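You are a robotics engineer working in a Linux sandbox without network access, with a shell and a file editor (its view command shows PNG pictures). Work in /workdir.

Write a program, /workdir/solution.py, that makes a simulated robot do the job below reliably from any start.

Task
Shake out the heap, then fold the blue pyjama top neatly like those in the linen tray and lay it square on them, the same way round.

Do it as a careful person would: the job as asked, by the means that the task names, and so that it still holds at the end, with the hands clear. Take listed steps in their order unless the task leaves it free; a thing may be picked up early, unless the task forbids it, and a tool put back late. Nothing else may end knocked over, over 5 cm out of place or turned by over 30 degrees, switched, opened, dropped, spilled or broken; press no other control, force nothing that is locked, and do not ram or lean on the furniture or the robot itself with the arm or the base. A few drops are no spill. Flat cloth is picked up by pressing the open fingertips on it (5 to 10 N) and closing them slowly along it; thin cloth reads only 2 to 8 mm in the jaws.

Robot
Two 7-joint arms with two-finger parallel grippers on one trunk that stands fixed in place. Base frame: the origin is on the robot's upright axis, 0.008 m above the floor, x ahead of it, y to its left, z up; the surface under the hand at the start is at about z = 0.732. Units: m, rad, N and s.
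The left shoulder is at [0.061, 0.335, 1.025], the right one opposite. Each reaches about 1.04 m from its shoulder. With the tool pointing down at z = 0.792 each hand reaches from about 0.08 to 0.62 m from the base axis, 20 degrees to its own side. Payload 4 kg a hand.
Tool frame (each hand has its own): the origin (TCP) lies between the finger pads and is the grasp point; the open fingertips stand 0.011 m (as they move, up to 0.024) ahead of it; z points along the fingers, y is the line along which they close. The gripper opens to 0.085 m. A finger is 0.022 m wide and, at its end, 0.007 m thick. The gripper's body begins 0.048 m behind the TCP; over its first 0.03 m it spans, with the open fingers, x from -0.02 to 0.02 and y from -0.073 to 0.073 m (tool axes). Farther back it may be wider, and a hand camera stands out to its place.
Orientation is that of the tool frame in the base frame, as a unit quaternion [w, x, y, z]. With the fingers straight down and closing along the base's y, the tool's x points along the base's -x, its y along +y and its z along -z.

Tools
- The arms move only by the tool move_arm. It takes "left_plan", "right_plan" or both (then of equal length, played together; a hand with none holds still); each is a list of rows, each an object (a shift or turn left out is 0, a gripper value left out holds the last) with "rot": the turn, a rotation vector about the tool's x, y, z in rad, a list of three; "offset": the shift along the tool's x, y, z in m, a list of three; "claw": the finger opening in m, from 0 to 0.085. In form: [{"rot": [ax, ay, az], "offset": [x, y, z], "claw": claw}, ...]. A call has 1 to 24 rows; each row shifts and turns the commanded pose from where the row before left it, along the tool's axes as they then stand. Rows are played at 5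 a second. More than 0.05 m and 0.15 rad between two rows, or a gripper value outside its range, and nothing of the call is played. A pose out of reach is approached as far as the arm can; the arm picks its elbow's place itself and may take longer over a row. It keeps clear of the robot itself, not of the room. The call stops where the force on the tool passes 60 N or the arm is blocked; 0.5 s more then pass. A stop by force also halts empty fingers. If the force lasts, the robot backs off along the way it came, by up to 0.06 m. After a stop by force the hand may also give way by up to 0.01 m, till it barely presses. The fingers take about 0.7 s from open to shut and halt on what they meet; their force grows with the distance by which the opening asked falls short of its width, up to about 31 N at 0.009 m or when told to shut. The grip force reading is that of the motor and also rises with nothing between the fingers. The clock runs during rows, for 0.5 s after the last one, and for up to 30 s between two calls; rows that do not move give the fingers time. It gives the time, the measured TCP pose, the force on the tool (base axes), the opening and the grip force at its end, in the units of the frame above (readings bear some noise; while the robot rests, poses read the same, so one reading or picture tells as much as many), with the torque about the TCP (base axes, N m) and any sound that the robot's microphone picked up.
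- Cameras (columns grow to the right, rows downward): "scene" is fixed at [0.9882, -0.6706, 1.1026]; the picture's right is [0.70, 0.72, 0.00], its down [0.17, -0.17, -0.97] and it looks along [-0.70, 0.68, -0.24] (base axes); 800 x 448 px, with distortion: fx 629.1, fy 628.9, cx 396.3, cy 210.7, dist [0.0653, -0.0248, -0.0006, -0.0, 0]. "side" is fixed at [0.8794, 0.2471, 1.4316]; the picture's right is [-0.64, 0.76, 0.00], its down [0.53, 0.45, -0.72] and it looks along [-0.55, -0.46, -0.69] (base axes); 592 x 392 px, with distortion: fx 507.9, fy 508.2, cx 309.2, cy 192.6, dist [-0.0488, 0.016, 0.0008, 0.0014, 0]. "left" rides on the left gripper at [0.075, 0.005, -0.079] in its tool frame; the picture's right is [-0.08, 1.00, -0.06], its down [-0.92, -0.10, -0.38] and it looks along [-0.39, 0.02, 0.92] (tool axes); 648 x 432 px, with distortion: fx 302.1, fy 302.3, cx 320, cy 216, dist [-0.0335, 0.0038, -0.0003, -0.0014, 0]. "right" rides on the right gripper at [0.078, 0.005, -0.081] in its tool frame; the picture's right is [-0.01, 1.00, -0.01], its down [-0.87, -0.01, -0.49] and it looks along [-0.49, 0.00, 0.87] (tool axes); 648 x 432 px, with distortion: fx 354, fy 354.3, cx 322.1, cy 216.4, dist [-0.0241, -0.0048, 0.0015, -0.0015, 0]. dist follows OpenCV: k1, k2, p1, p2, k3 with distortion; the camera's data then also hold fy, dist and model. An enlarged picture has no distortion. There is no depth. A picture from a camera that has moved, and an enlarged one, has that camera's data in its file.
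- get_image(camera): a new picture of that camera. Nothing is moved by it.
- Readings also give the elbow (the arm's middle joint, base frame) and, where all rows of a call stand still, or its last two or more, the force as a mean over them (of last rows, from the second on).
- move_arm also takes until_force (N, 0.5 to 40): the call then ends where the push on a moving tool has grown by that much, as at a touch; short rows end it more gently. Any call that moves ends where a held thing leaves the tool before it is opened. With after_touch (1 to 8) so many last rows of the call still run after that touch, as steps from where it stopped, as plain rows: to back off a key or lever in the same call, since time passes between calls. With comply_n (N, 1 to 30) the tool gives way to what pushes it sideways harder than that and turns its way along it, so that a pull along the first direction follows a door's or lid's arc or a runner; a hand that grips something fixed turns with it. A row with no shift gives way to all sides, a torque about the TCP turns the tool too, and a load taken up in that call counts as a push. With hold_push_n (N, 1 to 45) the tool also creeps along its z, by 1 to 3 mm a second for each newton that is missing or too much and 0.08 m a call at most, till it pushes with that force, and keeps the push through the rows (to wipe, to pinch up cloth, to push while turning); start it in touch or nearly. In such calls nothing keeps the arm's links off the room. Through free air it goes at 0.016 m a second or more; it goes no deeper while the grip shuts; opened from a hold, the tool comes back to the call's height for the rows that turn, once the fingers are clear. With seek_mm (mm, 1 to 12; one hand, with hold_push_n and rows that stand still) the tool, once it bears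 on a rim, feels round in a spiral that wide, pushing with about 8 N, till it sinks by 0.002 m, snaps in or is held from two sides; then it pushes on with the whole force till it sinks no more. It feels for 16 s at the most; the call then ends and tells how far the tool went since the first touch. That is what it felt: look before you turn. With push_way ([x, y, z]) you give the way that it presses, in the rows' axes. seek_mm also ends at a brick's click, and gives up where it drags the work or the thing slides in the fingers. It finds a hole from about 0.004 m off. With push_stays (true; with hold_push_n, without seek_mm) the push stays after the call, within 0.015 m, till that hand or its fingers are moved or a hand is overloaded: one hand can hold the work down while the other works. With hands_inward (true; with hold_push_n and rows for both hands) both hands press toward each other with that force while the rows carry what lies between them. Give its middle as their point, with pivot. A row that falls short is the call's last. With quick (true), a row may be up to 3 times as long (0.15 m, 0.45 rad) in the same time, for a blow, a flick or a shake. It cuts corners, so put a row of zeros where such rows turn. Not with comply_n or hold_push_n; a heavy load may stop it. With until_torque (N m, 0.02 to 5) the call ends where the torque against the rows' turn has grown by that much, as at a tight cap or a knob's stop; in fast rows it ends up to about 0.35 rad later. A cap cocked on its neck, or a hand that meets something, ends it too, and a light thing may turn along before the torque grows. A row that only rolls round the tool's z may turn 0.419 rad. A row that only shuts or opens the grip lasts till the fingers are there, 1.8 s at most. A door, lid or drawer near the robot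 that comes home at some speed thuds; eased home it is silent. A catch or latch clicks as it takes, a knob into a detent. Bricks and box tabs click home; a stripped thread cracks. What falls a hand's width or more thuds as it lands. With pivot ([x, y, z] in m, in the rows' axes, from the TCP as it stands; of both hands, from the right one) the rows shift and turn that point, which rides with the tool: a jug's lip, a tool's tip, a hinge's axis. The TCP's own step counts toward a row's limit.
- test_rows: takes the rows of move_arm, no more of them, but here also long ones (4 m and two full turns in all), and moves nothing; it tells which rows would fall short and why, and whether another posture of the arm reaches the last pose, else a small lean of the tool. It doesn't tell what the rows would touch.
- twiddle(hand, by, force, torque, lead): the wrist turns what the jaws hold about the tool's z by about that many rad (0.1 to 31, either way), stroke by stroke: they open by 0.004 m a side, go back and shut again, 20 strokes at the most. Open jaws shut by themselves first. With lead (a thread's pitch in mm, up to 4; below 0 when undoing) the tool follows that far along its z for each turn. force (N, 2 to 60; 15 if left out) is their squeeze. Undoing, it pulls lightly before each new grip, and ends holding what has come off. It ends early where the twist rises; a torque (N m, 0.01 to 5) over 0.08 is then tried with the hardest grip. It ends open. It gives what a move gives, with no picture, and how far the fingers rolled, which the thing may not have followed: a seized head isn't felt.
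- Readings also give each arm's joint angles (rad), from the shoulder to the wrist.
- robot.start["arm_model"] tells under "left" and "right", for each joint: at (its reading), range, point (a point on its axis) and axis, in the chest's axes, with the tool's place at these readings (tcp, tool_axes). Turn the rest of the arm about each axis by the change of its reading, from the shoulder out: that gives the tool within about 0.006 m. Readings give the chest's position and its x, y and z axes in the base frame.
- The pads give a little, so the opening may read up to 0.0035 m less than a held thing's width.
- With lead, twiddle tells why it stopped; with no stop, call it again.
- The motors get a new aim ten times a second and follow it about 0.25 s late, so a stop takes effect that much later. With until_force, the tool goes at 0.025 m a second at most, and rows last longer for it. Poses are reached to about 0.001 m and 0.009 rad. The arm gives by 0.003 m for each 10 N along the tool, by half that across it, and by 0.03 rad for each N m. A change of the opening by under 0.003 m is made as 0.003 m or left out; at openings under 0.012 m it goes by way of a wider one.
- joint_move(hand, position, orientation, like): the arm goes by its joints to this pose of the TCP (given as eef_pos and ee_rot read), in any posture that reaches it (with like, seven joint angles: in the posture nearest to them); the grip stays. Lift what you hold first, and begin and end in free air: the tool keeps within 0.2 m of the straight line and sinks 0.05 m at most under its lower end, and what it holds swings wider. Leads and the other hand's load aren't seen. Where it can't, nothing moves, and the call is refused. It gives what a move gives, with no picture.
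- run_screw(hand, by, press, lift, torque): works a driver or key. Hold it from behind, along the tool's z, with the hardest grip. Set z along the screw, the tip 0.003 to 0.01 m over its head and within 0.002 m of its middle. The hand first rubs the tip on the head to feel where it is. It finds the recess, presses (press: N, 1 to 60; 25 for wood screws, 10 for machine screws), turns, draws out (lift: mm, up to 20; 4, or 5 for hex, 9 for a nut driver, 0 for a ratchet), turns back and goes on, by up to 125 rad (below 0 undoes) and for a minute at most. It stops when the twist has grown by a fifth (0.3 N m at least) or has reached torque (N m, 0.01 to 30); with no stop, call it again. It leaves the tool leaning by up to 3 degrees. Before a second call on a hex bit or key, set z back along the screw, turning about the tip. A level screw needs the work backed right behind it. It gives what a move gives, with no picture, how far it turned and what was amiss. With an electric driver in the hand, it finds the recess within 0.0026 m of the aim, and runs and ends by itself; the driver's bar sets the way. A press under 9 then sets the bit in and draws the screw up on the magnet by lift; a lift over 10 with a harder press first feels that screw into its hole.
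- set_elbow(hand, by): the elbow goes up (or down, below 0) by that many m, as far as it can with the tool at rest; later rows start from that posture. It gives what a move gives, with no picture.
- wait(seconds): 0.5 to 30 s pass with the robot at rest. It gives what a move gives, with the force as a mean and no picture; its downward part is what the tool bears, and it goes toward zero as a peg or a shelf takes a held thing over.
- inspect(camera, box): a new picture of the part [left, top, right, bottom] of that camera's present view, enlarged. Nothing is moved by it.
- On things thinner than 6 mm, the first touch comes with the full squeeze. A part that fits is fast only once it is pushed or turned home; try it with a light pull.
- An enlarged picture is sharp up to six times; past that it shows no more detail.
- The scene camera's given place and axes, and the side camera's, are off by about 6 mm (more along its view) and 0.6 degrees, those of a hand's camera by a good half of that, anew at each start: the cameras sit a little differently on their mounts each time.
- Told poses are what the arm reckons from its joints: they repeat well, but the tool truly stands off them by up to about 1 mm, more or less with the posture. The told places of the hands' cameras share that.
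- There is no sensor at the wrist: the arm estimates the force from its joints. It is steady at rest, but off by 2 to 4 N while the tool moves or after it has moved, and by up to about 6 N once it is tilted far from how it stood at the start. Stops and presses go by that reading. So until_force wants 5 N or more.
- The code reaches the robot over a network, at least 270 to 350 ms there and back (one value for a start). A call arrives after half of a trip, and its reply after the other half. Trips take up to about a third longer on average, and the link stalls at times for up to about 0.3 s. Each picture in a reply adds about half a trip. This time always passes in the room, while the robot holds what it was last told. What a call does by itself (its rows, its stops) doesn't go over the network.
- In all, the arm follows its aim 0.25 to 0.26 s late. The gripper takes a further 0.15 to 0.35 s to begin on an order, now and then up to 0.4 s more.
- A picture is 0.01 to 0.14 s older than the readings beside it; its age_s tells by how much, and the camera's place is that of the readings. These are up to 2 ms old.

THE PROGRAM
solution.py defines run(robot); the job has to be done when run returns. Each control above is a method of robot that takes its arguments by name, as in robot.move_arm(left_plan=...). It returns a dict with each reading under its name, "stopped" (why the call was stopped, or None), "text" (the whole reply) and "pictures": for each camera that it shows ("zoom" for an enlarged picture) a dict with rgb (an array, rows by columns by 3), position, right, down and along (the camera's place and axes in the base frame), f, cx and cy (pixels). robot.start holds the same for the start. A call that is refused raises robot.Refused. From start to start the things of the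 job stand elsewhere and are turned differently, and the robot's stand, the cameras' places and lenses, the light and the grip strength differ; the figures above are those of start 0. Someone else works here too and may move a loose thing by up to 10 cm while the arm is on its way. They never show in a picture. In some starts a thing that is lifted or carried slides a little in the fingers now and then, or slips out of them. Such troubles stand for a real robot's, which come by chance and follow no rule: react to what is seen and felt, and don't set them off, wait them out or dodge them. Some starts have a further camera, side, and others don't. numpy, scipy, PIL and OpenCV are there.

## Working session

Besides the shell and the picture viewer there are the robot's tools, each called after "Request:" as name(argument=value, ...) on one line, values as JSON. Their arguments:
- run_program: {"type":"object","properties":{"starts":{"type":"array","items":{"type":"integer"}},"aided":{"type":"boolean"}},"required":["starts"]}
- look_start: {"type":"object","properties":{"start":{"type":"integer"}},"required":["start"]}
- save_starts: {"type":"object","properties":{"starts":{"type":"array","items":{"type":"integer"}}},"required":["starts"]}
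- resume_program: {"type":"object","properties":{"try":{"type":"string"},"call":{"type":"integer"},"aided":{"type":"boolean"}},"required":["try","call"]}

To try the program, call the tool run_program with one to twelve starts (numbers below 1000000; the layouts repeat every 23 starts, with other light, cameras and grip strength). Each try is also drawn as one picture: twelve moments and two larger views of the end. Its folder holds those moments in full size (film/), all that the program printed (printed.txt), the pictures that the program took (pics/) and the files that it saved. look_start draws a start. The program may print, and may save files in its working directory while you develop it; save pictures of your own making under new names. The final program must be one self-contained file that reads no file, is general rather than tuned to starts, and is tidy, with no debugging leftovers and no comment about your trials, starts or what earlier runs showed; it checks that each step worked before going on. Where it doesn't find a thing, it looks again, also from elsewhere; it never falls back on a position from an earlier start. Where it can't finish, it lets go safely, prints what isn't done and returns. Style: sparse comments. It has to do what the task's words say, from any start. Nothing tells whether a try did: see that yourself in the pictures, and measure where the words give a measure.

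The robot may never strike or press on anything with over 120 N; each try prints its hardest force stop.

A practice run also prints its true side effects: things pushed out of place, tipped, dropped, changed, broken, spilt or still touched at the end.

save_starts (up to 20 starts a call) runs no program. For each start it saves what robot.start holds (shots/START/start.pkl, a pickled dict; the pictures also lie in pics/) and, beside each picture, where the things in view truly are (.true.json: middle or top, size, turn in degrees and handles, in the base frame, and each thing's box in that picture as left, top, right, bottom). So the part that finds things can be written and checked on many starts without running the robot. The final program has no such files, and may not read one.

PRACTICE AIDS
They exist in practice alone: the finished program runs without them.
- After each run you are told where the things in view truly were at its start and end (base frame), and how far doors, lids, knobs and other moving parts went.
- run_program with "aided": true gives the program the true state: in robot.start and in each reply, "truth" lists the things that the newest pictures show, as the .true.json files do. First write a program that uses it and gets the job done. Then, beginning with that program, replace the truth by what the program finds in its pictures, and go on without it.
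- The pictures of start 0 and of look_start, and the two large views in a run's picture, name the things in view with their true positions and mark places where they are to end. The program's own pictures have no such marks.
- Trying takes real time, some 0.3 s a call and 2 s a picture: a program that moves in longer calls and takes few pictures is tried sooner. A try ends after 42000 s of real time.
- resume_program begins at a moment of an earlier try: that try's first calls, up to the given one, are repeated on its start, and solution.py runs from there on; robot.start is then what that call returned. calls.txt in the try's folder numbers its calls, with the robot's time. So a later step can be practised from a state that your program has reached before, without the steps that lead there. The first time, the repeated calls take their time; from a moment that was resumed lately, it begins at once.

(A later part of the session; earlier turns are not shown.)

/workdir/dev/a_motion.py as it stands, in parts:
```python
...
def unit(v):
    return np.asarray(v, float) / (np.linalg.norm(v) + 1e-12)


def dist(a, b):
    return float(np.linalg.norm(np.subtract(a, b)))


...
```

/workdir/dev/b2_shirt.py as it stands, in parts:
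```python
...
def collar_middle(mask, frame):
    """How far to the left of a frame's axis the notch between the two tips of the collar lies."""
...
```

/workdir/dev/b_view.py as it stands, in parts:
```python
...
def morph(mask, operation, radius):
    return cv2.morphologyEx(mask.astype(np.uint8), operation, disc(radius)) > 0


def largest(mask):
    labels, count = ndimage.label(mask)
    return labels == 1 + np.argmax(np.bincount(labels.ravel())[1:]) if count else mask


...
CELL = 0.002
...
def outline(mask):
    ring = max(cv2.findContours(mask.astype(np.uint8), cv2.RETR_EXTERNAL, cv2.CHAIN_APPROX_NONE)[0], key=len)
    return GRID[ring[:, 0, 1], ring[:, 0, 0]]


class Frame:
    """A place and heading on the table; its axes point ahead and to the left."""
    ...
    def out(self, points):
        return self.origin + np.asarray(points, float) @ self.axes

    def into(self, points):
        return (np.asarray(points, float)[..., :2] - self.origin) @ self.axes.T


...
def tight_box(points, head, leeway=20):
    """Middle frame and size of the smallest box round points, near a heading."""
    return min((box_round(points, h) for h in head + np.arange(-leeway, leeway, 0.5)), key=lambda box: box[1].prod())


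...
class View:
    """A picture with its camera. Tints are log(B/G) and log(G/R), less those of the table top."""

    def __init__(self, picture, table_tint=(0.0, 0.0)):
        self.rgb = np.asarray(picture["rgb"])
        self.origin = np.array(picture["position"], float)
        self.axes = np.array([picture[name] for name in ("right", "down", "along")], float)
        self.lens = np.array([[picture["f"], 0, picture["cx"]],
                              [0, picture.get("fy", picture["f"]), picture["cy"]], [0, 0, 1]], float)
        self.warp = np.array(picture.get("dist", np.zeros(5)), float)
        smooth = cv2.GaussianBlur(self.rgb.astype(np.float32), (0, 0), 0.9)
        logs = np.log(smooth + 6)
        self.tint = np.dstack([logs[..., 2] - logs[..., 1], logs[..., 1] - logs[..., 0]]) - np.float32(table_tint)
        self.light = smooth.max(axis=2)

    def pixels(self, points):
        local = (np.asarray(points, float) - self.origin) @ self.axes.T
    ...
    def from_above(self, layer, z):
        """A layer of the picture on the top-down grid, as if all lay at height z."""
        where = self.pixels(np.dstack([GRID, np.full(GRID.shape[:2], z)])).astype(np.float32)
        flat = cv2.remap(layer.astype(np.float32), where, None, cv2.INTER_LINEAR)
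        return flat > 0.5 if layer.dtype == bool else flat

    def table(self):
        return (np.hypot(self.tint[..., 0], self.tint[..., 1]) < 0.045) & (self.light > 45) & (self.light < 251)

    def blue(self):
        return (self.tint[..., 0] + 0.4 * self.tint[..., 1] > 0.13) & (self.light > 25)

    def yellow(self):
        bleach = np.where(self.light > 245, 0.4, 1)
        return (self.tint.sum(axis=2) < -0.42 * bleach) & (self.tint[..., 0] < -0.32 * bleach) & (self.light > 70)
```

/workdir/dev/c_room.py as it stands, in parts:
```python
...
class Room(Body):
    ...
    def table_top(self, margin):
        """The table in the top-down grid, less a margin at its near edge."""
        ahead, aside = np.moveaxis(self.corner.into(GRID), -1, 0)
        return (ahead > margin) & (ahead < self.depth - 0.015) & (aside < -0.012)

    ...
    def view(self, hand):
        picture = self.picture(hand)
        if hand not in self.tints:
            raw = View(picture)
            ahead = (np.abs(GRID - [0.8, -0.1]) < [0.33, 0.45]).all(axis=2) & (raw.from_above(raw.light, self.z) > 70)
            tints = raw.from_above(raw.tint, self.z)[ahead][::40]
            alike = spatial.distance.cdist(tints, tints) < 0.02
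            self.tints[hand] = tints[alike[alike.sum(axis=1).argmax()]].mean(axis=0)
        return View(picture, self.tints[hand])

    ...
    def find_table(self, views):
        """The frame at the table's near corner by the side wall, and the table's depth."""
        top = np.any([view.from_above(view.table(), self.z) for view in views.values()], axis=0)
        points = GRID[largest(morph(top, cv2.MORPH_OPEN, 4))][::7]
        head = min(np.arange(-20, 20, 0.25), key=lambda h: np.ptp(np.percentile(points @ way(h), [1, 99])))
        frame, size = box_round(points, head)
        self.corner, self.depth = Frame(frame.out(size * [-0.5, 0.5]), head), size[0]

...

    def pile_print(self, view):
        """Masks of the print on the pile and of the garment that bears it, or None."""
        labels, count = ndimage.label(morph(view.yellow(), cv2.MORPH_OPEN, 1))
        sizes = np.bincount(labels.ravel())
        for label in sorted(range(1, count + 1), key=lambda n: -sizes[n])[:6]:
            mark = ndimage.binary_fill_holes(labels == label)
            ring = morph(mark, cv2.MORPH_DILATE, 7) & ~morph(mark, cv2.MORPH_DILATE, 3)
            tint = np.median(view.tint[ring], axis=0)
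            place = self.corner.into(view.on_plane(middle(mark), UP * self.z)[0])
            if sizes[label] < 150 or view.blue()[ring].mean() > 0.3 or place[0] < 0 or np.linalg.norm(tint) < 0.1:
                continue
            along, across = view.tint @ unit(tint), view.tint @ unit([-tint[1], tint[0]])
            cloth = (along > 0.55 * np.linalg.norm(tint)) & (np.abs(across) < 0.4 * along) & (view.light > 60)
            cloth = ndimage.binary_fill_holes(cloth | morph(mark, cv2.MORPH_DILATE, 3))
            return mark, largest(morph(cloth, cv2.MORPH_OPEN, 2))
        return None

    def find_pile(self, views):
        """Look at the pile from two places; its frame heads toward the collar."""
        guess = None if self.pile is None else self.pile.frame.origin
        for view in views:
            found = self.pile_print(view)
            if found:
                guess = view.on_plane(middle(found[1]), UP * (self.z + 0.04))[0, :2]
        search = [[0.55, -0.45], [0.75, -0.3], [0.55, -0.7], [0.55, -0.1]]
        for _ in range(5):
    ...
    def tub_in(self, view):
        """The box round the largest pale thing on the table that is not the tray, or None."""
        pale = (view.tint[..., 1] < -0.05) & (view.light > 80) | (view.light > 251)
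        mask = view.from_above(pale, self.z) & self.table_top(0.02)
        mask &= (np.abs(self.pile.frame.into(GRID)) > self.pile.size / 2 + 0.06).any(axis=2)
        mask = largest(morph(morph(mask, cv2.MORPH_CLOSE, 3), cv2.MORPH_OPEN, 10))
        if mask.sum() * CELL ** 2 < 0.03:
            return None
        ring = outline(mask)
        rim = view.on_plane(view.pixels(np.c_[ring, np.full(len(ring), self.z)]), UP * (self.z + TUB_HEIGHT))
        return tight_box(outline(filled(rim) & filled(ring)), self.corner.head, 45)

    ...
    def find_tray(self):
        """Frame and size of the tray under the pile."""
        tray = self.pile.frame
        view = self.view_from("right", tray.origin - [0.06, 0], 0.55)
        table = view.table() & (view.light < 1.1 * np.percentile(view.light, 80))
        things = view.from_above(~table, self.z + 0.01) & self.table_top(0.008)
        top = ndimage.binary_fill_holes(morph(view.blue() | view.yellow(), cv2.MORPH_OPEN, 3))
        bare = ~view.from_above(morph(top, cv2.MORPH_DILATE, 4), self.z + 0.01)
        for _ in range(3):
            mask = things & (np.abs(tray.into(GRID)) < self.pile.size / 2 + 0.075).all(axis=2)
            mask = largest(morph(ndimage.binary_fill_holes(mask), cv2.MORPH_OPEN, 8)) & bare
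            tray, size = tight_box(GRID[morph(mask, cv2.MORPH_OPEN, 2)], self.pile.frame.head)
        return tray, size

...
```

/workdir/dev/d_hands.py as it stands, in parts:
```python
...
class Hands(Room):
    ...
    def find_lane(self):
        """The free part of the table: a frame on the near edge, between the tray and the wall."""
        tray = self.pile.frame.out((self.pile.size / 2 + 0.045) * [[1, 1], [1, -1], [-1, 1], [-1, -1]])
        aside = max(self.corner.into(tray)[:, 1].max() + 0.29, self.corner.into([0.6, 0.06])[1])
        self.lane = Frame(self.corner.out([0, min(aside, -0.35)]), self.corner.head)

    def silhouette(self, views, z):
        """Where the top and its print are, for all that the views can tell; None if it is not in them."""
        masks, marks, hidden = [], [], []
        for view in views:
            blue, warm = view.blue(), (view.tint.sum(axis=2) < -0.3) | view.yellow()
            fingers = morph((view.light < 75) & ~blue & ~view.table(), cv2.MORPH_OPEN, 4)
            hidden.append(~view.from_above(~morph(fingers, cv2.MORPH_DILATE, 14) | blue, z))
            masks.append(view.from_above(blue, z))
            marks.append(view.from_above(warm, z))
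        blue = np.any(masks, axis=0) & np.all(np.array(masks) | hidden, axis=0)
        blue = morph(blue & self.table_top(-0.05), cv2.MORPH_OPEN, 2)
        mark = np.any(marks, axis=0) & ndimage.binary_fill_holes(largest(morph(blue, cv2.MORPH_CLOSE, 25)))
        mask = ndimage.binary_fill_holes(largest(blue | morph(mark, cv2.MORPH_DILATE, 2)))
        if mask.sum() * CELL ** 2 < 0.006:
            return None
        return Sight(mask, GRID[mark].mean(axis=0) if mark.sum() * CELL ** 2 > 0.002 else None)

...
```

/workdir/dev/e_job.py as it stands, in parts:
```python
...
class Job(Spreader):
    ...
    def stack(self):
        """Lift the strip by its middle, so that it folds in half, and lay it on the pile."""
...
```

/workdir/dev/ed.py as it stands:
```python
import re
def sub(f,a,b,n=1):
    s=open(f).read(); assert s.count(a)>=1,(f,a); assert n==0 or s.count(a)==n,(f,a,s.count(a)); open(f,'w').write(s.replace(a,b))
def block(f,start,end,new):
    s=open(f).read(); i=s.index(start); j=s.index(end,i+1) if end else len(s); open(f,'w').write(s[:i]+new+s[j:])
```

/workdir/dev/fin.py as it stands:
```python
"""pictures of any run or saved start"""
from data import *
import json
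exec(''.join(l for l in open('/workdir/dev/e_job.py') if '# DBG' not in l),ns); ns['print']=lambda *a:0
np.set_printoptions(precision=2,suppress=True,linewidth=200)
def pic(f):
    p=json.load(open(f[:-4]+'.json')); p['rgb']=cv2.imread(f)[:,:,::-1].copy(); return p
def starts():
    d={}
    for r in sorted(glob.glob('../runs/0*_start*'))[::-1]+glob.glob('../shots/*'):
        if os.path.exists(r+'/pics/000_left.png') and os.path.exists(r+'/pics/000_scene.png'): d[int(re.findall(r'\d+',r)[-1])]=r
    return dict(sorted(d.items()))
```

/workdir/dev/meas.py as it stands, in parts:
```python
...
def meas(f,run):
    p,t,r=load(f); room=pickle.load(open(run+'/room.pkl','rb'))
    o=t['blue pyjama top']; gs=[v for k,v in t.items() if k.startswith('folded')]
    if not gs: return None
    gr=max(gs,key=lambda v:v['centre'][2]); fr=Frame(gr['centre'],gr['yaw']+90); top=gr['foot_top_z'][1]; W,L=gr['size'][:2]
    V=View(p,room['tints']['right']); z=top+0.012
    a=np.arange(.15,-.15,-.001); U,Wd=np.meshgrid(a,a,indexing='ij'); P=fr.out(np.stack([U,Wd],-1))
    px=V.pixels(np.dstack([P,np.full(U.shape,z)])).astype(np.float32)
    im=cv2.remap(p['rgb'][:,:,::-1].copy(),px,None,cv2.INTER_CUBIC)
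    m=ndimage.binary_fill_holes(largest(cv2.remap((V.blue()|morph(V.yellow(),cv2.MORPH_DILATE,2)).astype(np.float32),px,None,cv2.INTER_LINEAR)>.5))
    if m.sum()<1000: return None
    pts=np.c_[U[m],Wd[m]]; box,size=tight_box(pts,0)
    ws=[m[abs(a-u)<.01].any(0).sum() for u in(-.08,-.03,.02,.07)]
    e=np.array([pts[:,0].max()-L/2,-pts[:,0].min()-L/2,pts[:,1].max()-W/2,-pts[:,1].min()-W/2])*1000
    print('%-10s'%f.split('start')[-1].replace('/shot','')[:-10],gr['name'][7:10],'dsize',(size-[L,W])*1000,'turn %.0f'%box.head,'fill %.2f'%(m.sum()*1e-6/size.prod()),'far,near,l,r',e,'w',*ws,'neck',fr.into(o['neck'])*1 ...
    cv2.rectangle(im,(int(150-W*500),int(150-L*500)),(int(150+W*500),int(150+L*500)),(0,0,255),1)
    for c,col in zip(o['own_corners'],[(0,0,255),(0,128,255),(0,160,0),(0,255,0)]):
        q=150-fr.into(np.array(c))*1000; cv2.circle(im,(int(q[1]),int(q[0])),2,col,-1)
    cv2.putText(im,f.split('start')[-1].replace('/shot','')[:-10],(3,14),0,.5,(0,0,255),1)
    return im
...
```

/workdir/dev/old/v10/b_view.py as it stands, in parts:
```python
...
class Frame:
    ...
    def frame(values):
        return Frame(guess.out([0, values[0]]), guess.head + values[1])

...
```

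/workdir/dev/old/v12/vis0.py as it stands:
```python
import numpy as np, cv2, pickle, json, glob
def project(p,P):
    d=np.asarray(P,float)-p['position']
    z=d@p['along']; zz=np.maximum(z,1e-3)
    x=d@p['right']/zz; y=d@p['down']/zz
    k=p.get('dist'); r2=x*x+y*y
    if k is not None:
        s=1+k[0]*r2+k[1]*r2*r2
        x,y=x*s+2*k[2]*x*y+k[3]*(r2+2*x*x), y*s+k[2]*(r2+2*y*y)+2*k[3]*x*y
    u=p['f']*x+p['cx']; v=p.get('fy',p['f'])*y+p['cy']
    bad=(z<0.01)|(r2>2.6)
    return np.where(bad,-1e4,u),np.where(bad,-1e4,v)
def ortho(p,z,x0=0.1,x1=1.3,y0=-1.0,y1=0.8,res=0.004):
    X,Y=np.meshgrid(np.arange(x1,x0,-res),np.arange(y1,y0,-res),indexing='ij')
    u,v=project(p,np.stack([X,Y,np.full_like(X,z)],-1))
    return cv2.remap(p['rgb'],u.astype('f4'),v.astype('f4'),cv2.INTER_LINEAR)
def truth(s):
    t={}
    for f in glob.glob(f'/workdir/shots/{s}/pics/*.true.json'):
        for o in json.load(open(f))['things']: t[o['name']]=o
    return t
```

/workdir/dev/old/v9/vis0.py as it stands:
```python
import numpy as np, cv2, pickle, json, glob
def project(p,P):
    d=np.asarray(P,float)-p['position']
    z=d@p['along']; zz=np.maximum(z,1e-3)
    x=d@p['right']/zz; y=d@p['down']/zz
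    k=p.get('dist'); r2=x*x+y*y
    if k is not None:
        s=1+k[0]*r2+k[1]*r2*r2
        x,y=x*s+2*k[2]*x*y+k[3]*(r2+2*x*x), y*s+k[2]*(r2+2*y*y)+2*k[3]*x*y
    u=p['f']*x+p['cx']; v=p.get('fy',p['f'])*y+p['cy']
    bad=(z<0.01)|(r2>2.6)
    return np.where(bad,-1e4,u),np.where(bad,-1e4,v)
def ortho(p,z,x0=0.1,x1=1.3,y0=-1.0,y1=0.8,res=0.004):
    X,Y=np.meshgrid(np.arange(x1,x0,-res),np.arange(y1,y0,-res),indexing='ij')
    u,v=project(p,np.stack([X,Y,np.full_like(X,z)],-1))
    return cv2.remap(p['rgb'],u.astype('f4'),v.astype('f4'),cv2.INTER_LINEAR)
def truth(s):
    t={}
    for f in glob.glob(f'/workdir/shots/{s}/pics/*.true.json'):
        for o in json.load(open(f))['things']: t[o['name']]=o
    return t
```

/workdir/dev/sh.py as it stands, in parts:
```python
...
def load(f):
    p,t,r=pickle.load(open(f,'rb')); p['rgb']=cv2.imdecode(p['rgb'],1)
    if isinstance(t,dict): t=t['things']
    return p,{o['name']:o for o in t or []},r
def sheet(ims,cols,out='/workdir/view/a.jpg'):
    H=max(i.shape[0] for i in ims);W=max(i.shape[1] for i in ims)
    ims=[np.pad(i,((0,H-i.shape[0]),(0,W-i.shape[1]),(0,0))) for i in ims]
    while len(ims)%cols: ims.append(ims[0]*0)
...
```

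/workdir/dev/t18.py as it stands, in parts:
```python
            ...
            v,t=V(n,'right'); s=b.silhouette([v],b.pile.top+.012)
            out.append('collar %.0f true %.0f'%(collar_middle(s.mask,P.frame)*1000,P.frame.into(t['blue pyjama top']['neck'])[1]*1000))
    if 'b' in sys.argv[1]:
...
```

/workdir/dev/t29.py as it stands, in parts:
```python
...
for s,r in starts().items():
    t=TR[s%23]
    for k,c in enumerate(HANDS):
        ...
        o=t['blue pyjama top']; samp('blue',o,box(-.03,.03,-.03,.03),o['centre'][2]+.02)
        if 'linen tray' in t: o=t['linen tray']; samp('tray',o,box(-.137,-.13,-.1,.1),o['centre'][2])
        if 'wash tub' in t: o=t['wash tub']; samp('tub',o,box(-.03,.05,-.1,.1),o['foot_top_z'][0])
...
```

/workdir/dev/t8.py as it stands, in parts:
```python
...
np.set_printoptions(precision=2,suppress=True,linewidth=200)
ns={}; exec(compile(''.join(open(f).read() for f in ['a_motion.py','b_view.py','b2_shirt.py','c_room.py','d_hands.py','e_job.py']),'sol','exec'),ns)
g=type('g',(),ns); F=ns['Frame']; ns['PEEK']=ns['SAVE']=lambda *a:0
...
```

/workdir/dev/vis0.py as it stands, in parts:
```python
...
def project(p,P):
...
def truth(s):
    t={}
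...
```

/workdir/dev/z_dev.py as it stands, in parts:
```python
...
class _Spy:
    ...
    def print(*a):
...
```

```bash
cd /workdir/dev; sed -i 's/^    t=TR\[s%23\]/    if s%23 not in TR: continue\n    t=TR[s%23]/' t29.py; python3 t29.py
```

```text
green 129
   t0       [-0.27 -0.25 -0.18 -0.12  0.  ] 12 46
   t1       [-0.    0.08  0.12  0.18  0.19] 46 9
   sum      [-0.13 -0.1  -0.06  0.    0.03] 8 123
   bluestat [-0.2  -0.19 -0.13 -0.08  0.  ] 8 46
   norm     [0.01 0.15 0.23 0.29 0.32] 46 26
   shade    [0.83 0.88 1.09 1.34 1.36] 2012 2015
blue 290
   t0       [-0.55 -0.12  0.22  0.32  0.4 ] 56 46
   t1       [-0.16 -0.1   0.18  0.27  0.3 ] 10 53
   sum      [-0.66 -0.2   0.4   0.52  0.56] 56 53
   bluestat [-0.6  -0.16  0.3   0.39  0.41] 56 123
   norm     [0.06 0.09 0.29 0.38 0.56] 132 56
   shade    [0.33 0.6  1.08 1.37 1.48] 104 2002
tub 189
   t0       [-0.14 -0.13 -0.08  0.01  0.09] 2016 2015
   t1       [-0.18 -0.17 -0.12 -0.03  0.05] 0 38
   sum      [-0.28 -0.27 -0.2  -0.04  0.04] 110 93
   bluestat [-0.19 -0.18 -0.13 -0.01  0.07] 2016 2015
   norm     [0.05 0.06 0.15 0.2  0.2 ] 83 110
   shade    [1.04 1.17 1.43 1.74 1.81] 116 128
duck 154
   t0       [-1.37 -1.18 -0.64 -0.33 -0.32] 9 33
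   t1       [-0.31 -0.26 -0.12 -0.02  0.  ] 46 33
   sum      [-1.57 -1.39 -0.77 -0.41 -0.32] 9 33
   bluestat [-1.45 -1.26 -0.69 -0.38 -0.32] 9 33
   norm     [0.32 0.36 0.66 1.2  1.38] 33 9
   shade    [1.14 1.24 1.48 1.84 1.99] 84 18
tray 157
   t0       [-0.1  -0.09 -0.05  0.04  0.12] 31 46
   t1       [-0.25 -0.14 -0.11 -0.02  0.01] 46 38
   sum      [-0.25 -0.21 -0.15  0.01  0.02] 2 5
   bluestat [-0.14 -0.14 -0.09  0.02  0.03] 2 5
   norm     [0.01 0.03 0.12 0.16 0.28] 38 46
   shade    [0.98 1.1  1.36 1.73 1.83] 83 35
```

```bash
cd /workdir/dev; python3 - <<'E'
from ed import *
sub('b_view.py','''Tints are log(B/G) and log(G/R), less those of the table top."""''','''Tints are log(B/G) and log(G/R), less those of the table top; shade is relative light."""''')
sub('b_view.py','''        self.light = smooth.max(axis=2)
''','''        self.light = smooth.max(axis=2)
        self.shade = self.light / np.median(self.light)
''')
sub('b_view.py','(self.light > 45)','(self.shade > 0.28)')
sub('b_view.py','(self.light > 25)','(self.shade > 0.16)')
sub('b_view.py','(self.light > 70)','(self.shade > 0.43)')
sub('b_view.py','245, 0.4, 1','245, 0.5, 1')
sub('c_room.py','raw.from_above(raw.light, self.z) > 70','raw.from_above(raw.shade, self.z) > 0.43')
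sub('c_room.py','(view.light > 80)','(view.shade > 0.45)')
sub('d_hands.py','(view.light < 75)','(view.shade < 0.46)')
sub('d_hands.py','''        mark = np.any(marks, axis=0) & ndimage.binary_fill_holes(largest(morph(blue, cv2.MORPH_CLOSE, 25)))
''','''        mark = largest(np.any(marks, axis=0) & ndimage.binary_fill_holes(largest(morph(blue, cv2.MORPH_CLOSE, 25))))
''')
sub('c_room.py','''        top = ndimage.binary_fill_holes(morph(view.blue() | view.yellow(), cv2.MORPH_OPEN, 3))
''','''        top = morph(view.blue(), cv2.MORPH_OPEN, 3)
''')
block('c_room.py','    def pile_print(','    def find_pile(','''    def pile_print(self, view):
        """Masks of the print on the pile and of the garment that bears it, or None."""
        def area(mask):
            return (view.from_above(mask, self.z + 0.04) & self.table_top(0)).sum() * CELL ** 2

        labels, count = ndimage.label(morph(view.yellow(), cv2.MORPH_OPEN, 1))
        sizes = np.bincount(labels.ravel())
        for label in sorted(range(1, count + 1), key=lambda n: -sizes[n])[:8]:
            mark = ndimage.binary_fill_holes(labels == label)
            ring = morph(mark, cv2.MORPH_DILATE, 7) & ~morph(mark, cv2.MORPH_DILATE, 3)
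            tint = np.median(view.tint[ring], axis=0)
            contrast = tint.sum() - np.median(view.tint[mark], axis=0).sum()
            if contrast < 0.15 or view.blue()[ring].mean() > 0.3 or np.linalg.norm(tint) < 0.1 or not 0.002 < area(mark) < 0.012:
                continue
            along, across = view.tint @ unit(tint), view.tint @ unit([-tint[1], tint[0]])
            cloth = (along > 0.55 * np.linalg.norm(tint)) & (np.abs(across) < 0.4 * along) & (view.shade > 0.37)
            cloth = largest(morph(ndimage.binary_fill_holes(cloth | morph(mark, cv2.MORPH_DILATE, 3)), cv2.MORPH_OPEN, 2))
            if 0.015 < area(cloth) < 0.06:
                return mark, cloth
        return None

''')
E
cat > t30.py <<'E'
"""setup perception replayed on the pictures of runs"""
from fin import *
import vis0
TR={}
for s in map(int,os.listdir('../shots')): TR.setdefault(s%23,{}).update(vis0.truth(s))
def files(run): return sorted(glob.glob(run+'/pics/*_left.png')+glob.glob(run+'/pics/*_right.png'),key=lambda f:int(os.path.basename(f).split('_')[0]))[4:]
hand=lambda f:f.split('_')[-1][:-4]
height=lambda f:json.load(open(f[:-4]+'.json'))['position'][2]
def setup(run,gain=1):
    s=int(run.split('start')[-1]); t=TR[s%23]; fs=files(run)
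    b=ns['Job'].__new__(ns['Job']); b.z=.738; b.tints={}; b.pile=None; b.tub=None
    def V(f):
        p=pic(f); p['rgb']=np.clip(p['rgb']*float(gain),0,255).astype(np.uint8); b.picture=lambda c:p; return b.view(hand(f))
    views={hand(f):V(f) for f in fs[:3]}; g=t['folded green pyjama top']; b.z=g['foot_top_z'][1]-.0445; b.find_table(views)
    low=[f for f in fs[3:] if hand(f)=='right'][:2]; it=itertools.cycle(low); asked=[]
    def vf(h,place,*a): asked.append(place); return V(next(it))
    b.view_from=vf
    try: b.find_pile(views.values()); b.find_lane()
    except ns['Stuck']: pass
    return b,V,t,fs,asked
if __name__=='__main__':
  np.set_printoptions(precision=0); R=[]
  for run in sys.argv[2:]:
    b,V,t,fs,asked=setup(run,float(sys.argv[1])); g=t['folded green pyjama top']; name=run.split('runs/')[1]
    miss=dist(np.array(asked[0])+[.085,.1],g['centre'][:2])*1000
    if not b.pile: print(name,'no pile; first guess off by',miss); continue
    p=b.pile; r=[miss,*(p.frame.origin-g['centre'][:2])*1000,p.frame.head-g['yaw']-90,*p.size*1000,(p.top-b.z)*1000,b.depth*1000]
    fl=[f for f in fs[3:] if hand(f)=='left' and abs(height(f)-b.z-.55)<.04 and int(os.path.basename(f)[:3])<28][-1:]
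    for f in fl:
        q=b.tub_in(V(f)); o=t.get('wash tub')
        r+=[*((q[0].origin-o['centre'][:2])*1000 if o else (0,0)),*q[1]*1000] if q else [0]*4
    if len(r)==12: R.append((name,r))
  A=np.array([r for _,r in R]); m=np.median(A,0); print(len(A),m,A.std(0))
  for (n,r),a in zip(R,A):
      if (np.abs(a-m)>[40,8,8,4,7,7,12,60,15,15,15,15]).any(): print(n,a)
E
ls -d ../runs/017_* ../runs/018_* ../runs/023_* ../runs/024_* ../runs/037_* ../runs/038_* | wc -l; (python3 t30.py 1 ../runs/01[78]_* ../runs/023_* > /tmp/a.txt 2>&1 &  python3 t30.py 1 ../runs/024_* ../runs/03[78]_* ; wait; cat /tmp/a.txt)
```

```text
70
038_start154 no pile; first guess off by 7.1530283627141475
33 [  9.  -2.   2.   1. 212. 176.  41. 804.   1.  -1. 252. 320.] [ 4.  3.  3.  0.  1.  1.  4.  4.  2.  6.  3. 13.]
017_start6 [ 13.   0.   5.   1. 212. 177.  33. 798.   3. -16. 257. 296.]
017_start7 [  8.  -2.  -3.   0. 212. 177.  36. 804.   3. -14. 259. 294.]
018_start35 [  9.  -4.   2.   1. 213. 177.  42. 800.   0.   0. 250. 285.]
018_start39 [  3.   3.  -4.   0. 213. 176.  43. 806.   0. -16. 248. 281.]
023_start122 [ 12.  -5.  -2.   1. 212. 177.  45. 801.  -0. -13. 252. 290.]
023_start85 [ 17. -10.   3.   1. 211. 176.  39. 811.   2. -12. 254. 290.]Traceback (most recent call last):
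  File "/workdir/dev/t30.py", line 24, in <module>
    b,V,t,fs,asked=setup(run,float(sys.argv[1])); g=t['folded green pyjama top']; name=run.split('runs/')[1]
                   ~~~~~^^^^^^^^^^^^^^^^^^^^^^^^
  File "/workdir/dev/t30.py", line 10, in setup
    s=int(run.split('start')[-1]); t=TR[s%23]; fs=files(run)
                                     ~~^^^^^^
KeyError: 20
```

Request:
save_starts(starts=[2020,2021,2022,2023,2024,2025,2026,2027,2028,2029,2030,2031,2032,2033,2034,2035,2036,2037,2038,2039])

```text
shots/2020: start.pkl, pics/000_scene.true.json, pics/000_right.true.json, pics/000_left.true.json, pics/000_side.true.json
shots/2021: start.pkl, pics/000_scene.true.json, pics/000_right.true.json, pics/000_left.true.json, pics/000_side.true.json
shots/2022: start.pkl, pics/000_scene.true.json, pics/000_right.true.json, pics/000_left.true.json, pics/000_side.true.json
shots/2023: start.pkl, pics/000_scene.true.json, pics/000_right.true.json, pics/000_left.true.json, pics/000_side.true.json
shots/2024: start.pkl, pics/000_scene.true.json, pics/000_right.true.json, pics/000_left.true.json, pics/000_side.true.json
shots/2025: start.pkl, pics/000_scene.true.json, pics/000_right.true.json, pics/000_left.true.json, pics/000_side.true.json
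shots/2026: start.pkl, pics/000_scene.true.json, pics/000_right.true.json, pics/000_left.true.json, pics/000_side.true.json
shots/2027: start.pkl, pics/000_scene.true.json, pics/000_right.true.json, pics/000_left.true.json, pics/000_side.true.json
shots/2028: start.pkl, pics/000_scene.true.json, pics/000_right.true.json, pics/000_left.true.json, pics/000_side.true.json
shots/2029: start.pkl, pics/000_scene.true.json, pics/000_right.true.json, pics/000_left.true.json, pics/000_side.true.json
shots/2030: start.pkl, pics/000_scene.true.json, pics/000_right.true.json, pics/000_left.true.json, pics/000_side.true.json
shots/2031: start.pkl, pics/000_scene.true.json, pics/000_right.true.json, pics/000_left.true.json, pics/000_side.true.json
shots/2032: start.pkl, pics/000_scene.true.json, pics/000_right.true.json, pics/000_left.true.json, pics/000_side.true.json
shots/2033: start.pkl, pics/000_scene.true.json, pics/000_right.true.json, pics/000_left.true.json, pics/000_side.true.json
shots/2034: start.pkl, pics/000_scene.true.json, pics/000_right.true.json, pics/000_left.true.json, pics/000_side.true.json
shots/2035: start.pkl, pics/000_scene.true.json, pics/000_right.true.json, pics/000_left.true.json, pics/000_side.true.json
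shots/2036: start.pkl, pics/000_scene.true.json, pics/000_right.true.json, pics/000_left.true.json, pics/000_side.true.json
shots/2037: start.pkl, pics/000_scene.true.json, pics/000_right.true.json, pics/000_left.true.json, pics/000_side.true.json
shots/2038: start.pkl, pics/000_scene.true.json, pics/000_right.true.json, pics/000_left.true.json, pics/000_side.true.json
shots/2039: start.pkl, pics/000_scene.true.json, pics/000_right.true.json, pics/000_left.true.json, pics/000_side.true.json
```

```bash
cd /workdir/dev; (python3 t30.py 0.42 ../runs/024_* ../runs/03[78]_* > /tmp/a.txt 2>&1 &  python3 t30.py 1 ../runs/024_* ../runs/03[78]_* ; wait; echo dark; cat /tmp/a.txt); echo bright;  python3 t30.py 1.25 ../runs/03[78]_*
```

```text
038_start154 no pile; first guess off by 7.1530283627141475
35 [ 10.  -2.   3.   0. 213. 176.  41. 804.   1.   1. 253. 321.] [ 4.  3.  3.  0.  1.  1.  4.  5.  3.  6.  3. 12.]
024_start122 [ 12.  -5.  -2.   1. 212. 177.  45. 804.  -0. -12. 253. 291.]
024_start85 [ 17. -10.   3.   1. 210. 176.  40. 812.   2. -11. 252. 291.]
037_start52 [ 12.  -5.  -2.   0. 212. 176.  48. 810.   2. -14. 254. 297.]
037_start58 [ 10.   0.   4.   0. 212. 176.  35. 796.   0.   0. 248. 284.]
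038_start145 [ 13.  -6.  -0.   0. 212. 176.  43. 801.   6. -22. 253. 288.]
dark
024_start33 no pile; first guess off by 83.48652585896717
024_start84 no pile; first guess off by 7.182568194787502
038_start154 no pile; first guess off by 7.124697846422481
038_start157 no pile; first guess off by 9.77597234263124
32 [ 10.  -3.   3.   0. 212. 176.  41. 805.   1.   0. 253. 320.] [25.  3.  4.  0.  2.  1.  4.  5.  3.  6. 44. 56.]
024_start122 [ 12.  -5.  -2.   1. 213. 177.  44. 805.  -0. -12. 253. 291.]
024_start85 [ 17. -10.   3.   1. 210. 176.  40. 812.   1. -10. 250. 289.]
024_start93 [ 13.  -1.   9.  -0. 213. 177.  35. 799.   0.   0.   0.   0.]
037_start46 [ 11.  -3.  -5.   1. 212. 176.  47. 806.  -1.   6. 249. 319.]
037_start52 [ 12.  -5.  -2.   0. 212. 176.  48. 814.   2. -13. 254. 296.]
037_start55 [150.   3.   4.   0. 216. 177.  39. 802.   1.   4. 247. 316.]
037_start58 [ 10.   0.   4.   0. 212. 175.  36. 800.   0.   0. 249. 286.]
038_start145 [ 13.  -6.  -0.   0. 212. 176.  42. 801.   6. -22. 253. 288.]
bright
037_start55 no pile; first guess off by 149.9399879951976
038_start151 no pile; first guess off by 10.643253109255328
038_start154 no pile; first guess off by 7.159144591870491
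038_start157 no pile; first guess off by 9.544694866536721
20 [ 10.  -3.   3.   1. 211. 175.  43. 802.   0.   0. 254. 321.] [  3.   3.   3.   2.   3.   2.   4.  15.  29.  58.  82. 125.]
037_start46 [  11.   -3.   -5.    1.  212.  176.   46.  806.   -7. -144.  467.  668.]
037_start52 [ 12.  -6.  -2.   1. 210. 174.  51. 810.   2. -14. 255. 295.]
037_start57 [   5.   -3.   -0.    0.  214.  176.   37.  802.  -78. -218.  497.  768.]
037_start58 [ 10.   0.   4.   0. 212. 176.  35. 794.   0.   0. 249. 286.]
037_start61 [  6.   1.   4.   2. 212. 176.  40. 866.  26.   8. 214. 231.]
038_start145 [ 13.  -6.  -1.   1. 211. 175.  45. 802. -72. -94. 427. 411.]
038_start148 [  5.   0.   6. -10. 222. 168.  43. 805.   1.  -3. 251. 322.]
038_start22 [ 12.  -8.   5.   1. 207. 173.  46. 790. -77.   4. 412. 315.]
```

```bash
cd /workdir/dev; cat > t31.py <<'E'
from t30 import *
ims=[]
for a in sys.argv[1:]:
    run,g,k=a.split(':'); b,V,t,fs,asked=setup('../runs/'+run,float(g)); f=[f for f in fs if hand(f)=='right'][int(k)]; view=V(f)
    mark=ndimage.binary_fill_holes(largest(morph(view.yellow(),cv2.MORPH_OPEN,1))); ring=morph(mark,cv2.MORPH_DILATE,7)&~morph(mark,cv2.MORPH_DILATE,3)
    tint=np.median(view.tint[ring],0); along, across = view.tint @ unit(tint), view.tint @ unit([-tint[1], tint[0]])
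    cloth = (along > 0.55 * np.linalg.norm(tint)) & (np.abs(across) < 0.4 * along) & (view.shade > 0.37)
    print(a,b.tints['right'],np.median(view.light),tint,np.median(view.tint[mark],0),np.median(view.rgb[mark],0),np.median(view.rgb[ring],0))
    im=view.rgb[:,:,::-1].copy(); o=im.copy(); o[cloth]=(0,120,0); o[view.yellow()]=(0,0,255)
    ims.append(cv2.resize(np.vstack([im,o]),None,fx=.55,fy=.55,interpolation=cv2.INTER_AREA))
sheet(ims,len(ims))
E
python3 t31.py 038_start157:1:1 038_start157:1.25:2 037_start55:1.25:1 038_start151:1.25:1 038_start148:1.25:1
```

```text
038_start157:1:1 [-0.05  0.  ] 188.80305 [-0.19  0.11] [-0.44 -0.  ] [255. 255. 153.] [202. 226. 176.]
038_start157:1.25:2 [-0.05  0.  ] 225.68854 [-0.19  0.12] [-0.46 -0.  ] [255. 255. 148.] [212. 241. 188.]
037_start55:1.25:1 [0.01 0.04] 239.82086 [-0.07 -0.03] [-0.23 -0.04] [255. 255. 203.] [255. 255. 240.]
038_start151:1.25:1 [-0.06  0.09] 254.99756 [-0.11 -0.03] [-0.19 -0.09] [255. 255. 198.] [238. 255. 216.]
038_start148:1.25:1 [-0.1   0.07] 212.00613 [-0.19  0.13] [-0.43 -0.07] [255. 255. 147.] [197. 241. 178.]
```

View /workdir/view/a.jpg

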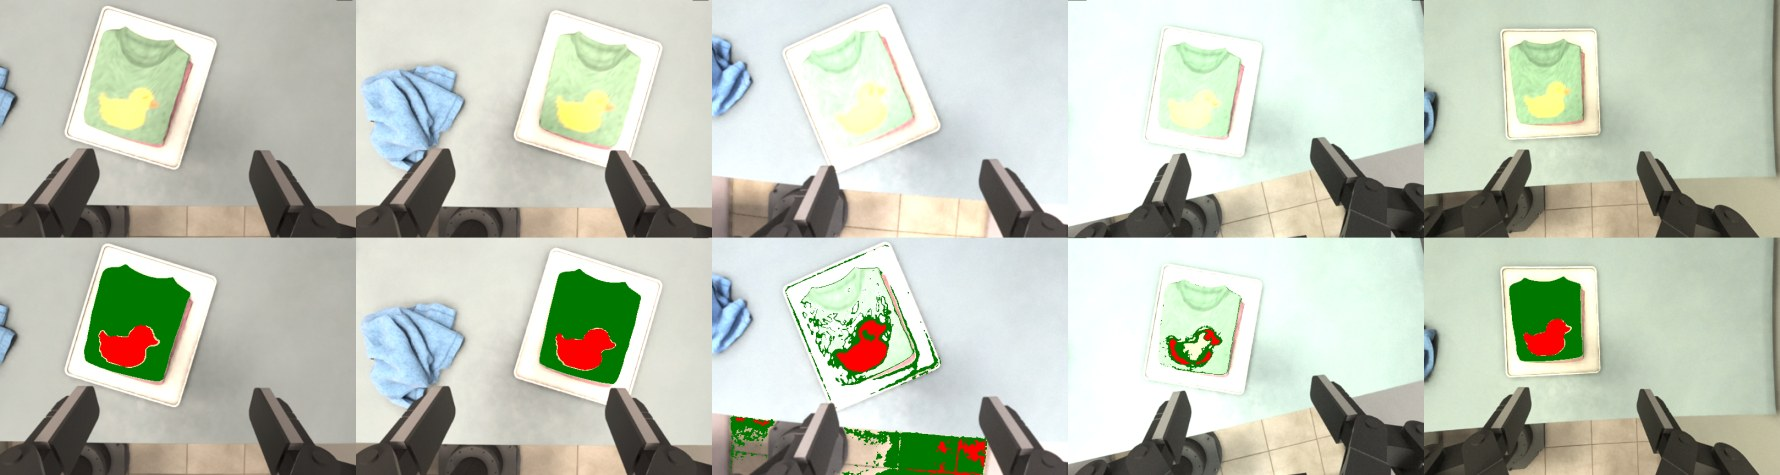

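```bash
cd /workdir/dev; python3 - <<'E'
from ed import *
sub('b_view.py','245, 0.5, 1','245, 0.4, 1')
sub('c_room.py','contrast < 0.15','contrast < 0.13')
from t30 import *
b,V,t,fs,asked=setup('../runs/038_start154')
print([(os.path.basename(f)[:5],b.pile_print(V(f)) is not None) for f in fs])
b,V,t,fs,asked=setup('../runs/038_start143'); ims=[]
for f in [fs[0],fs[5],fs[6]]:
    v=V(f); q=b.tub_in(v); print(q[0].origin,q[0].head,q[1],t['wash tub']['centre'],t['wash tub']['yaw'])
    o=np.clip(v.rgb[:,:,::-1]*2.,0,255).astype(np.uint8); o[v.table()]=(0,160,0); o[v.blue()]=(255,0,0); o[v.yellow()]=(0,0,255)
    o[morph((v.shade < 0.46) & ~v.blue() & ~v.table(), cv2.MORPH_OPEN, 4)]=(255,0,255); ims.append(o)
sheet(ims,3)
E
(python3 t22.py ts 75 ../runs/037_start{46,48,49,55,57} > /tmp/a.txt 2>&1 & python3 t22.py ts 75 ../runs/037_start{58,60,61,63,77}; wait; cat /tmp/a.txt)
```

```text
[('007_l', True), ('008_r', True), ('014_l', True), ('017_r', False), ('019_r', False), ('021_r', False), ('024_r', False), ('026_r', False), ('028_r', False), ('031_r', False), ('033_r', False), ('035_r', False), ('038_r', False)]
[0.77 0.29] 17.5 [0.25 0.32] [0.771, 0.28, 0.794] -72.0
[0.77 0.29] 17.5 [0.25 0.32] [0.771, 0.28, 0.794] -72.0
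[0.77 0.29] 17.5 [0.25 0.32] [0.771, 0.28, 0.794] -72.0
start58
start60
start61
start63
start77
start46
start48
start49
start55
start57
```

View /workdir/view/a.jpg

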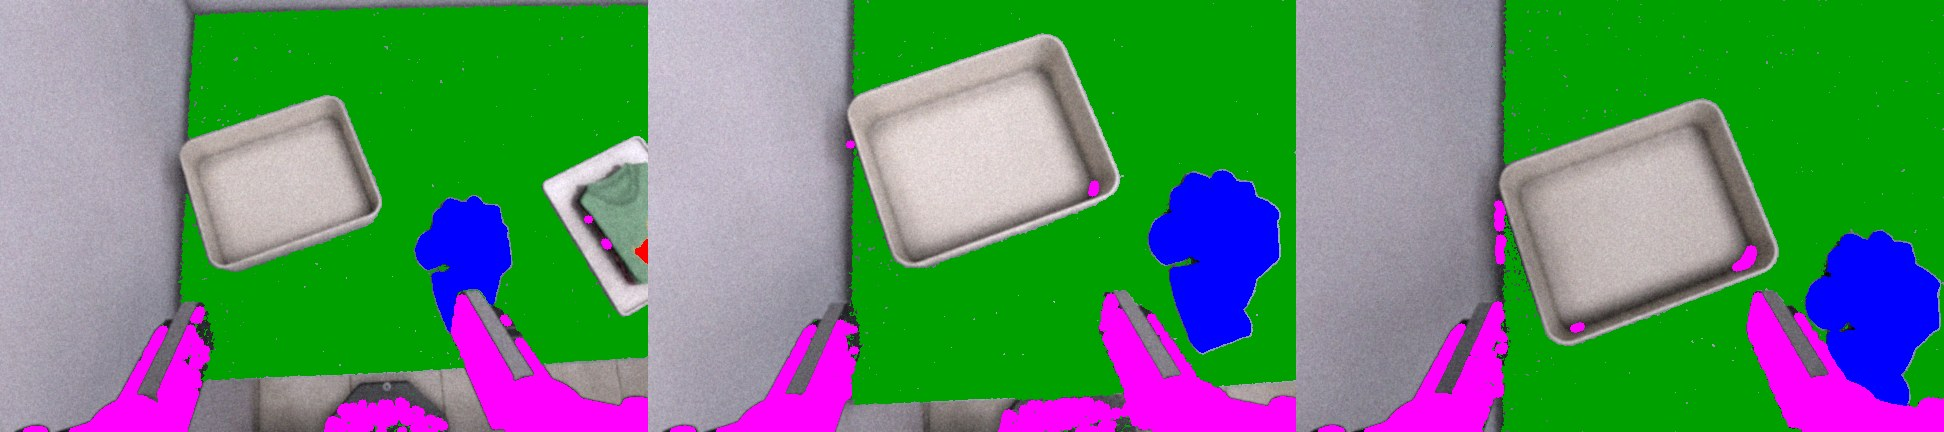

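```bash
cd /workdir/dev; cat > end.py <<'E'
"""end state of unaided runs: packet against the top of the pile (placed by the tray in the same picture)"""
from t30 import *
np.set_printoptions(precision=0)
ims=[]
for run in sys.argv[1:]:
    b,V,t,fs,asked=setup(run); name=run.split('start')[-1]; g=t['folded green pyjama top']; o=t['linen tray']
    if not b.pile: print(name,'-'); continue
    v=V([f for f in fs if hand(f)=='right'][-1]); b.view_from=lambda *a:v; tray,ts=b.find_tray()
    home=Frame(o['centre'],o['yaw']+90); fr=Frame(tray.out(home.into(g['centre'])),tray.head+g['yaw']-o['yaw']); W,L=g['size'][:2]
    a=np.arange(.16,-.16,-.001); U,Wd=np.meshgrid(a,a,indexing='ij'); P=fr.out(np.stack([U,Wd],-1))
    px=v.pixels(np.dstack([P,np.full(U.shape,g['foot_top_z'][1]+.012)])).astype(np.float32)
    im=cv2.remap(v.rgb[:,:,::-1].copy(),px,None,cv2.INTER_CUBIC)
    m=cv2.remap(v.blue().astype(np.float32),px,None,cv2.INTER_LINEAR)>.5
    if m.sum()<15000: print(name,'not on the pile'); continue
    m=ndimage.binary_fill_holes(largest(morph(morph(m,cv2.MORPH_OPEN,2),cv2.MORPH_CLOSE,8)))
    pts=np.c_[U[m],Wd[m]]; box,size=tight_box(pts,0); q=box.into(pts)
    def prof(i,sg): 
        e=[(sg*q[abs(q[:,1-i]-u)<.002,i]).max() for u in np.linspace(-.42,.42,40)*size[1-i]]; return max(e)-np.median(e)
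    e=np.array([pts[:,0].max()-L/2,-pts[:,0].min()-L/2,pts[:,1].max()-W/2,-pts[:,1].min()-W/2])*1000
    s=b.silhouette([v],g['foot_top_z'][1]+.012)
    print('%-5s'%name,'size',(size-[L,W])*1000,'turn %.0f'%box.head,'fill %.2f'%(m.sum()*1e-6/size.prod()),'edges',e,'out',np.array([prof(1,1),prof(1,-1),prof(0,-1)])*1000,
          'collar %.0f'%((collar_middle(s.mask,fr)-box.origin[1])*1000),'tray moved %.0f mm %.0f deg'%(dist(tray.origin,home.origin)*1000,tray.head-home.head),ts*1000)
    cv2.rectangle(im,(int(160-W*500),int(160-L*500)),(int(160+W*500),int(160+L*500)),(0,0,255),1); cv2.putText(im,name,(3,14),0,.5,(0,0,255),1); ims.append(im)
sheet(ims,min(6,len(ims)))
E
python3 end.py ../runs/038_start{20,21,22,139,142,145,148,151,156,157}
```

```text
20    size [  1. -15.] turn 3 fill 0.95 edges [  1.   6. -10.   2.] out [3. 2. 4.] collar 2 tray moved 14 mm 0 deg [303. 263.]
21    size [2. 5.] turn -2 fill 0.92 edges [ 2.  7.  0. 10.] out [4. 2. 7.] collar 8 tray moved 7 mm -1 deg [304. 265.]
22    size [  9. -14.] turn 1 fill 0.93 edges [ 4. 10. -3. -7.] out [5. 2. 7.] collar -7 tray moved 9 mm -1 deg [301. 262.]
139   size [  4. -12.] turn 0 fill 0.95 edges [ 8.  2. -7. -3.] out [3. 2. 4.] collar 10 tray moved 4 mm -0 deg [301. 261.]
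142   size [-1. -6.] turn 0 fill 0.93 edges [ 6. -1. -4. -0.] out [2. 6. 4.] collar 12 tray moved 12 mm 1 deg [300. 260.]
145   size [ 6. -4.] turn 4 fill 0.95 edges [ 1. 11.  7. -1.] out [4. 2. 2.] collar 10 tray moved 8 mm -2 deg [305. 265.]
148   size [-7. -4.] turn 2 fill 0.94 edges [ 3. -4. -2.  1.] out [3. 6. 3.] collar 12 tray moved 5 mm -0 deg [304. 264.]
151   size [  3. -15.] turn 4 fill 0.94 edges [ 6.  4. -2. -6.] out [2. 7. 3.] collar 9 tray moved 7 mm 1 deg [302. 262.]
156   size [-2. 10.] turn 2 fill 0.90 edges [1. 4. 9. 3.] out [ 5. 11.  2.] collar 21 tray moved 7 mm 2 deg [306. 265.]
157   size [-1. -9.] turn -3 fill 0.93 edges [ 1.  3. -7.  5.] out [5. 3. 3.] collar -6 tray moved 11 mm 1 deg [305. 265.]
```

View /workdir/view/a.jpg

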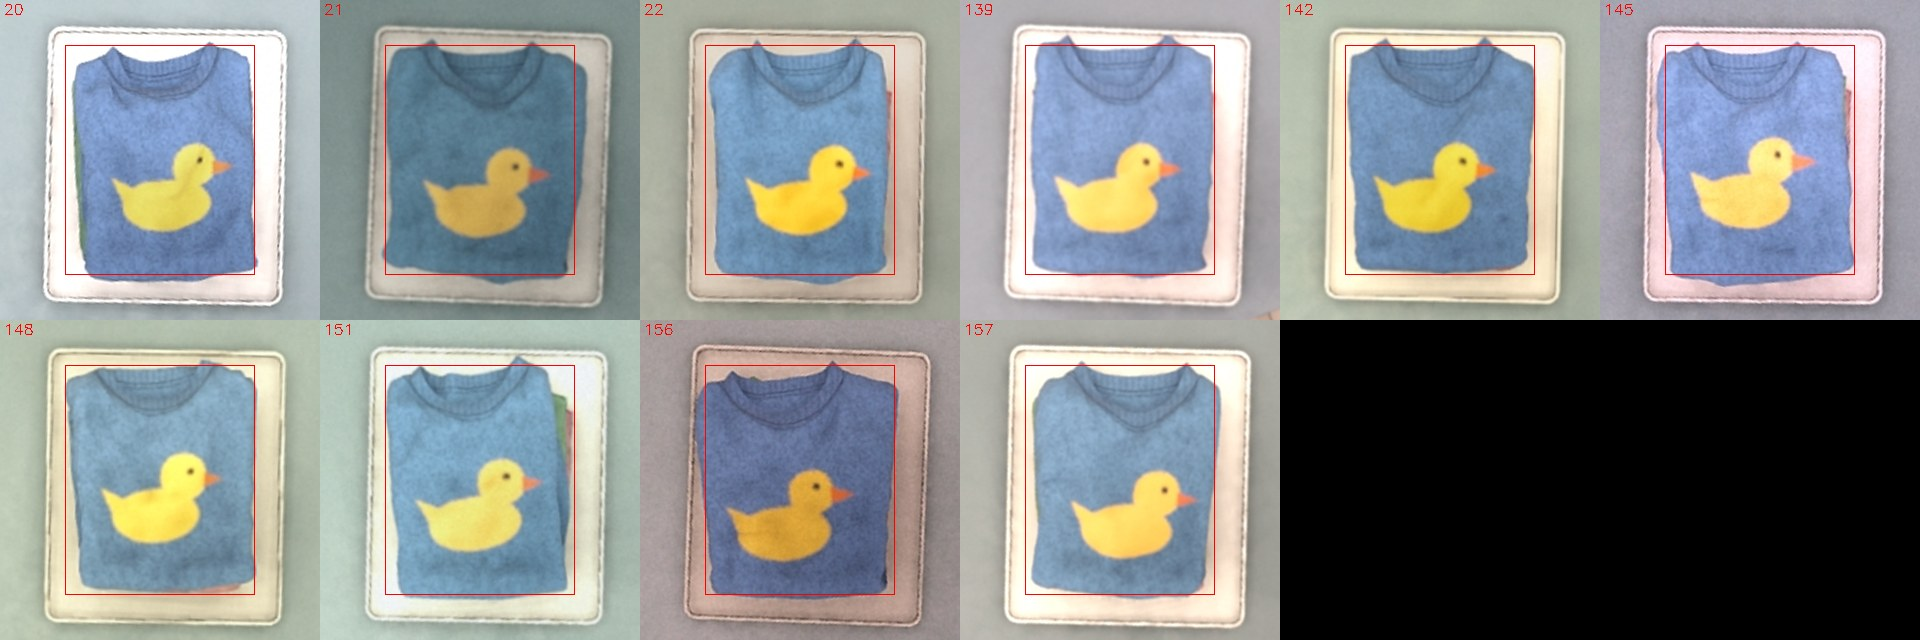

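```bash
cd /workdir/dev; cat > t32.py <<'E'
"""close looks (strip, packet) of final runs"""
from t30 import *
ims=[]
for run in sys.argv[1:]:
    b,V,t,fs,asked=setup(run)
    for f in fs:
        if hand(f)=='right' and abs(height(f)-b.z-.52)<.012:
            v=V(f); im=v.rgb[:,:,::-1].copy(); s=b.silhouette([v],b.z+.012)
            if s: r=outline(s.mask); cv2.polylines(im,[v.pixels(np.c_[r,[b.z+.012]*len(r)]).astype(np.int32)],True,(0,0,255),1); print(f[-28:],tight_box(r,b.lane.head)[1]*1000,round(tight_box(r,b.lane.head)[0].head-b.lane.head))
            im=im[:380,150:500].copy(); cv2.putText(im,f.split('start')[-1][:-10],(3,20),0,.7,(0,0,255),2); ims.append(cv2.resize(im,None,fx=.75,fy=.75,interpolation=cv2.INTER_AREA))
sheet(ims,7)
E
python3 t32.py ../runs/038_start{145,20,156}
```

```text
_start145/pics/343_right.png [262.67 205.8 ] 9
8_start20/pics/150_right.png [427.9  174.64] 12
8_start20/pics/183_right.png [252.82 223.34] -1
8_start20/pics/351_right.png [436.22 178.91] 1
8_start20/pics/381_right.png [256.86 192.7 ] 7
_start156/pics/159_right.png [435.77 172.63] 0
_start156/pics/190_right.png [254.91 225.91] -18
_start156/pics/304_right.png [439.52 176.44] 4
_start156/pics/335_right.png [258.65 211.33] -20
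_start156/pics/447_right.png [443.5  175.94] -4
_start156/pics/477_right.png [255.55 220.49] -18
```

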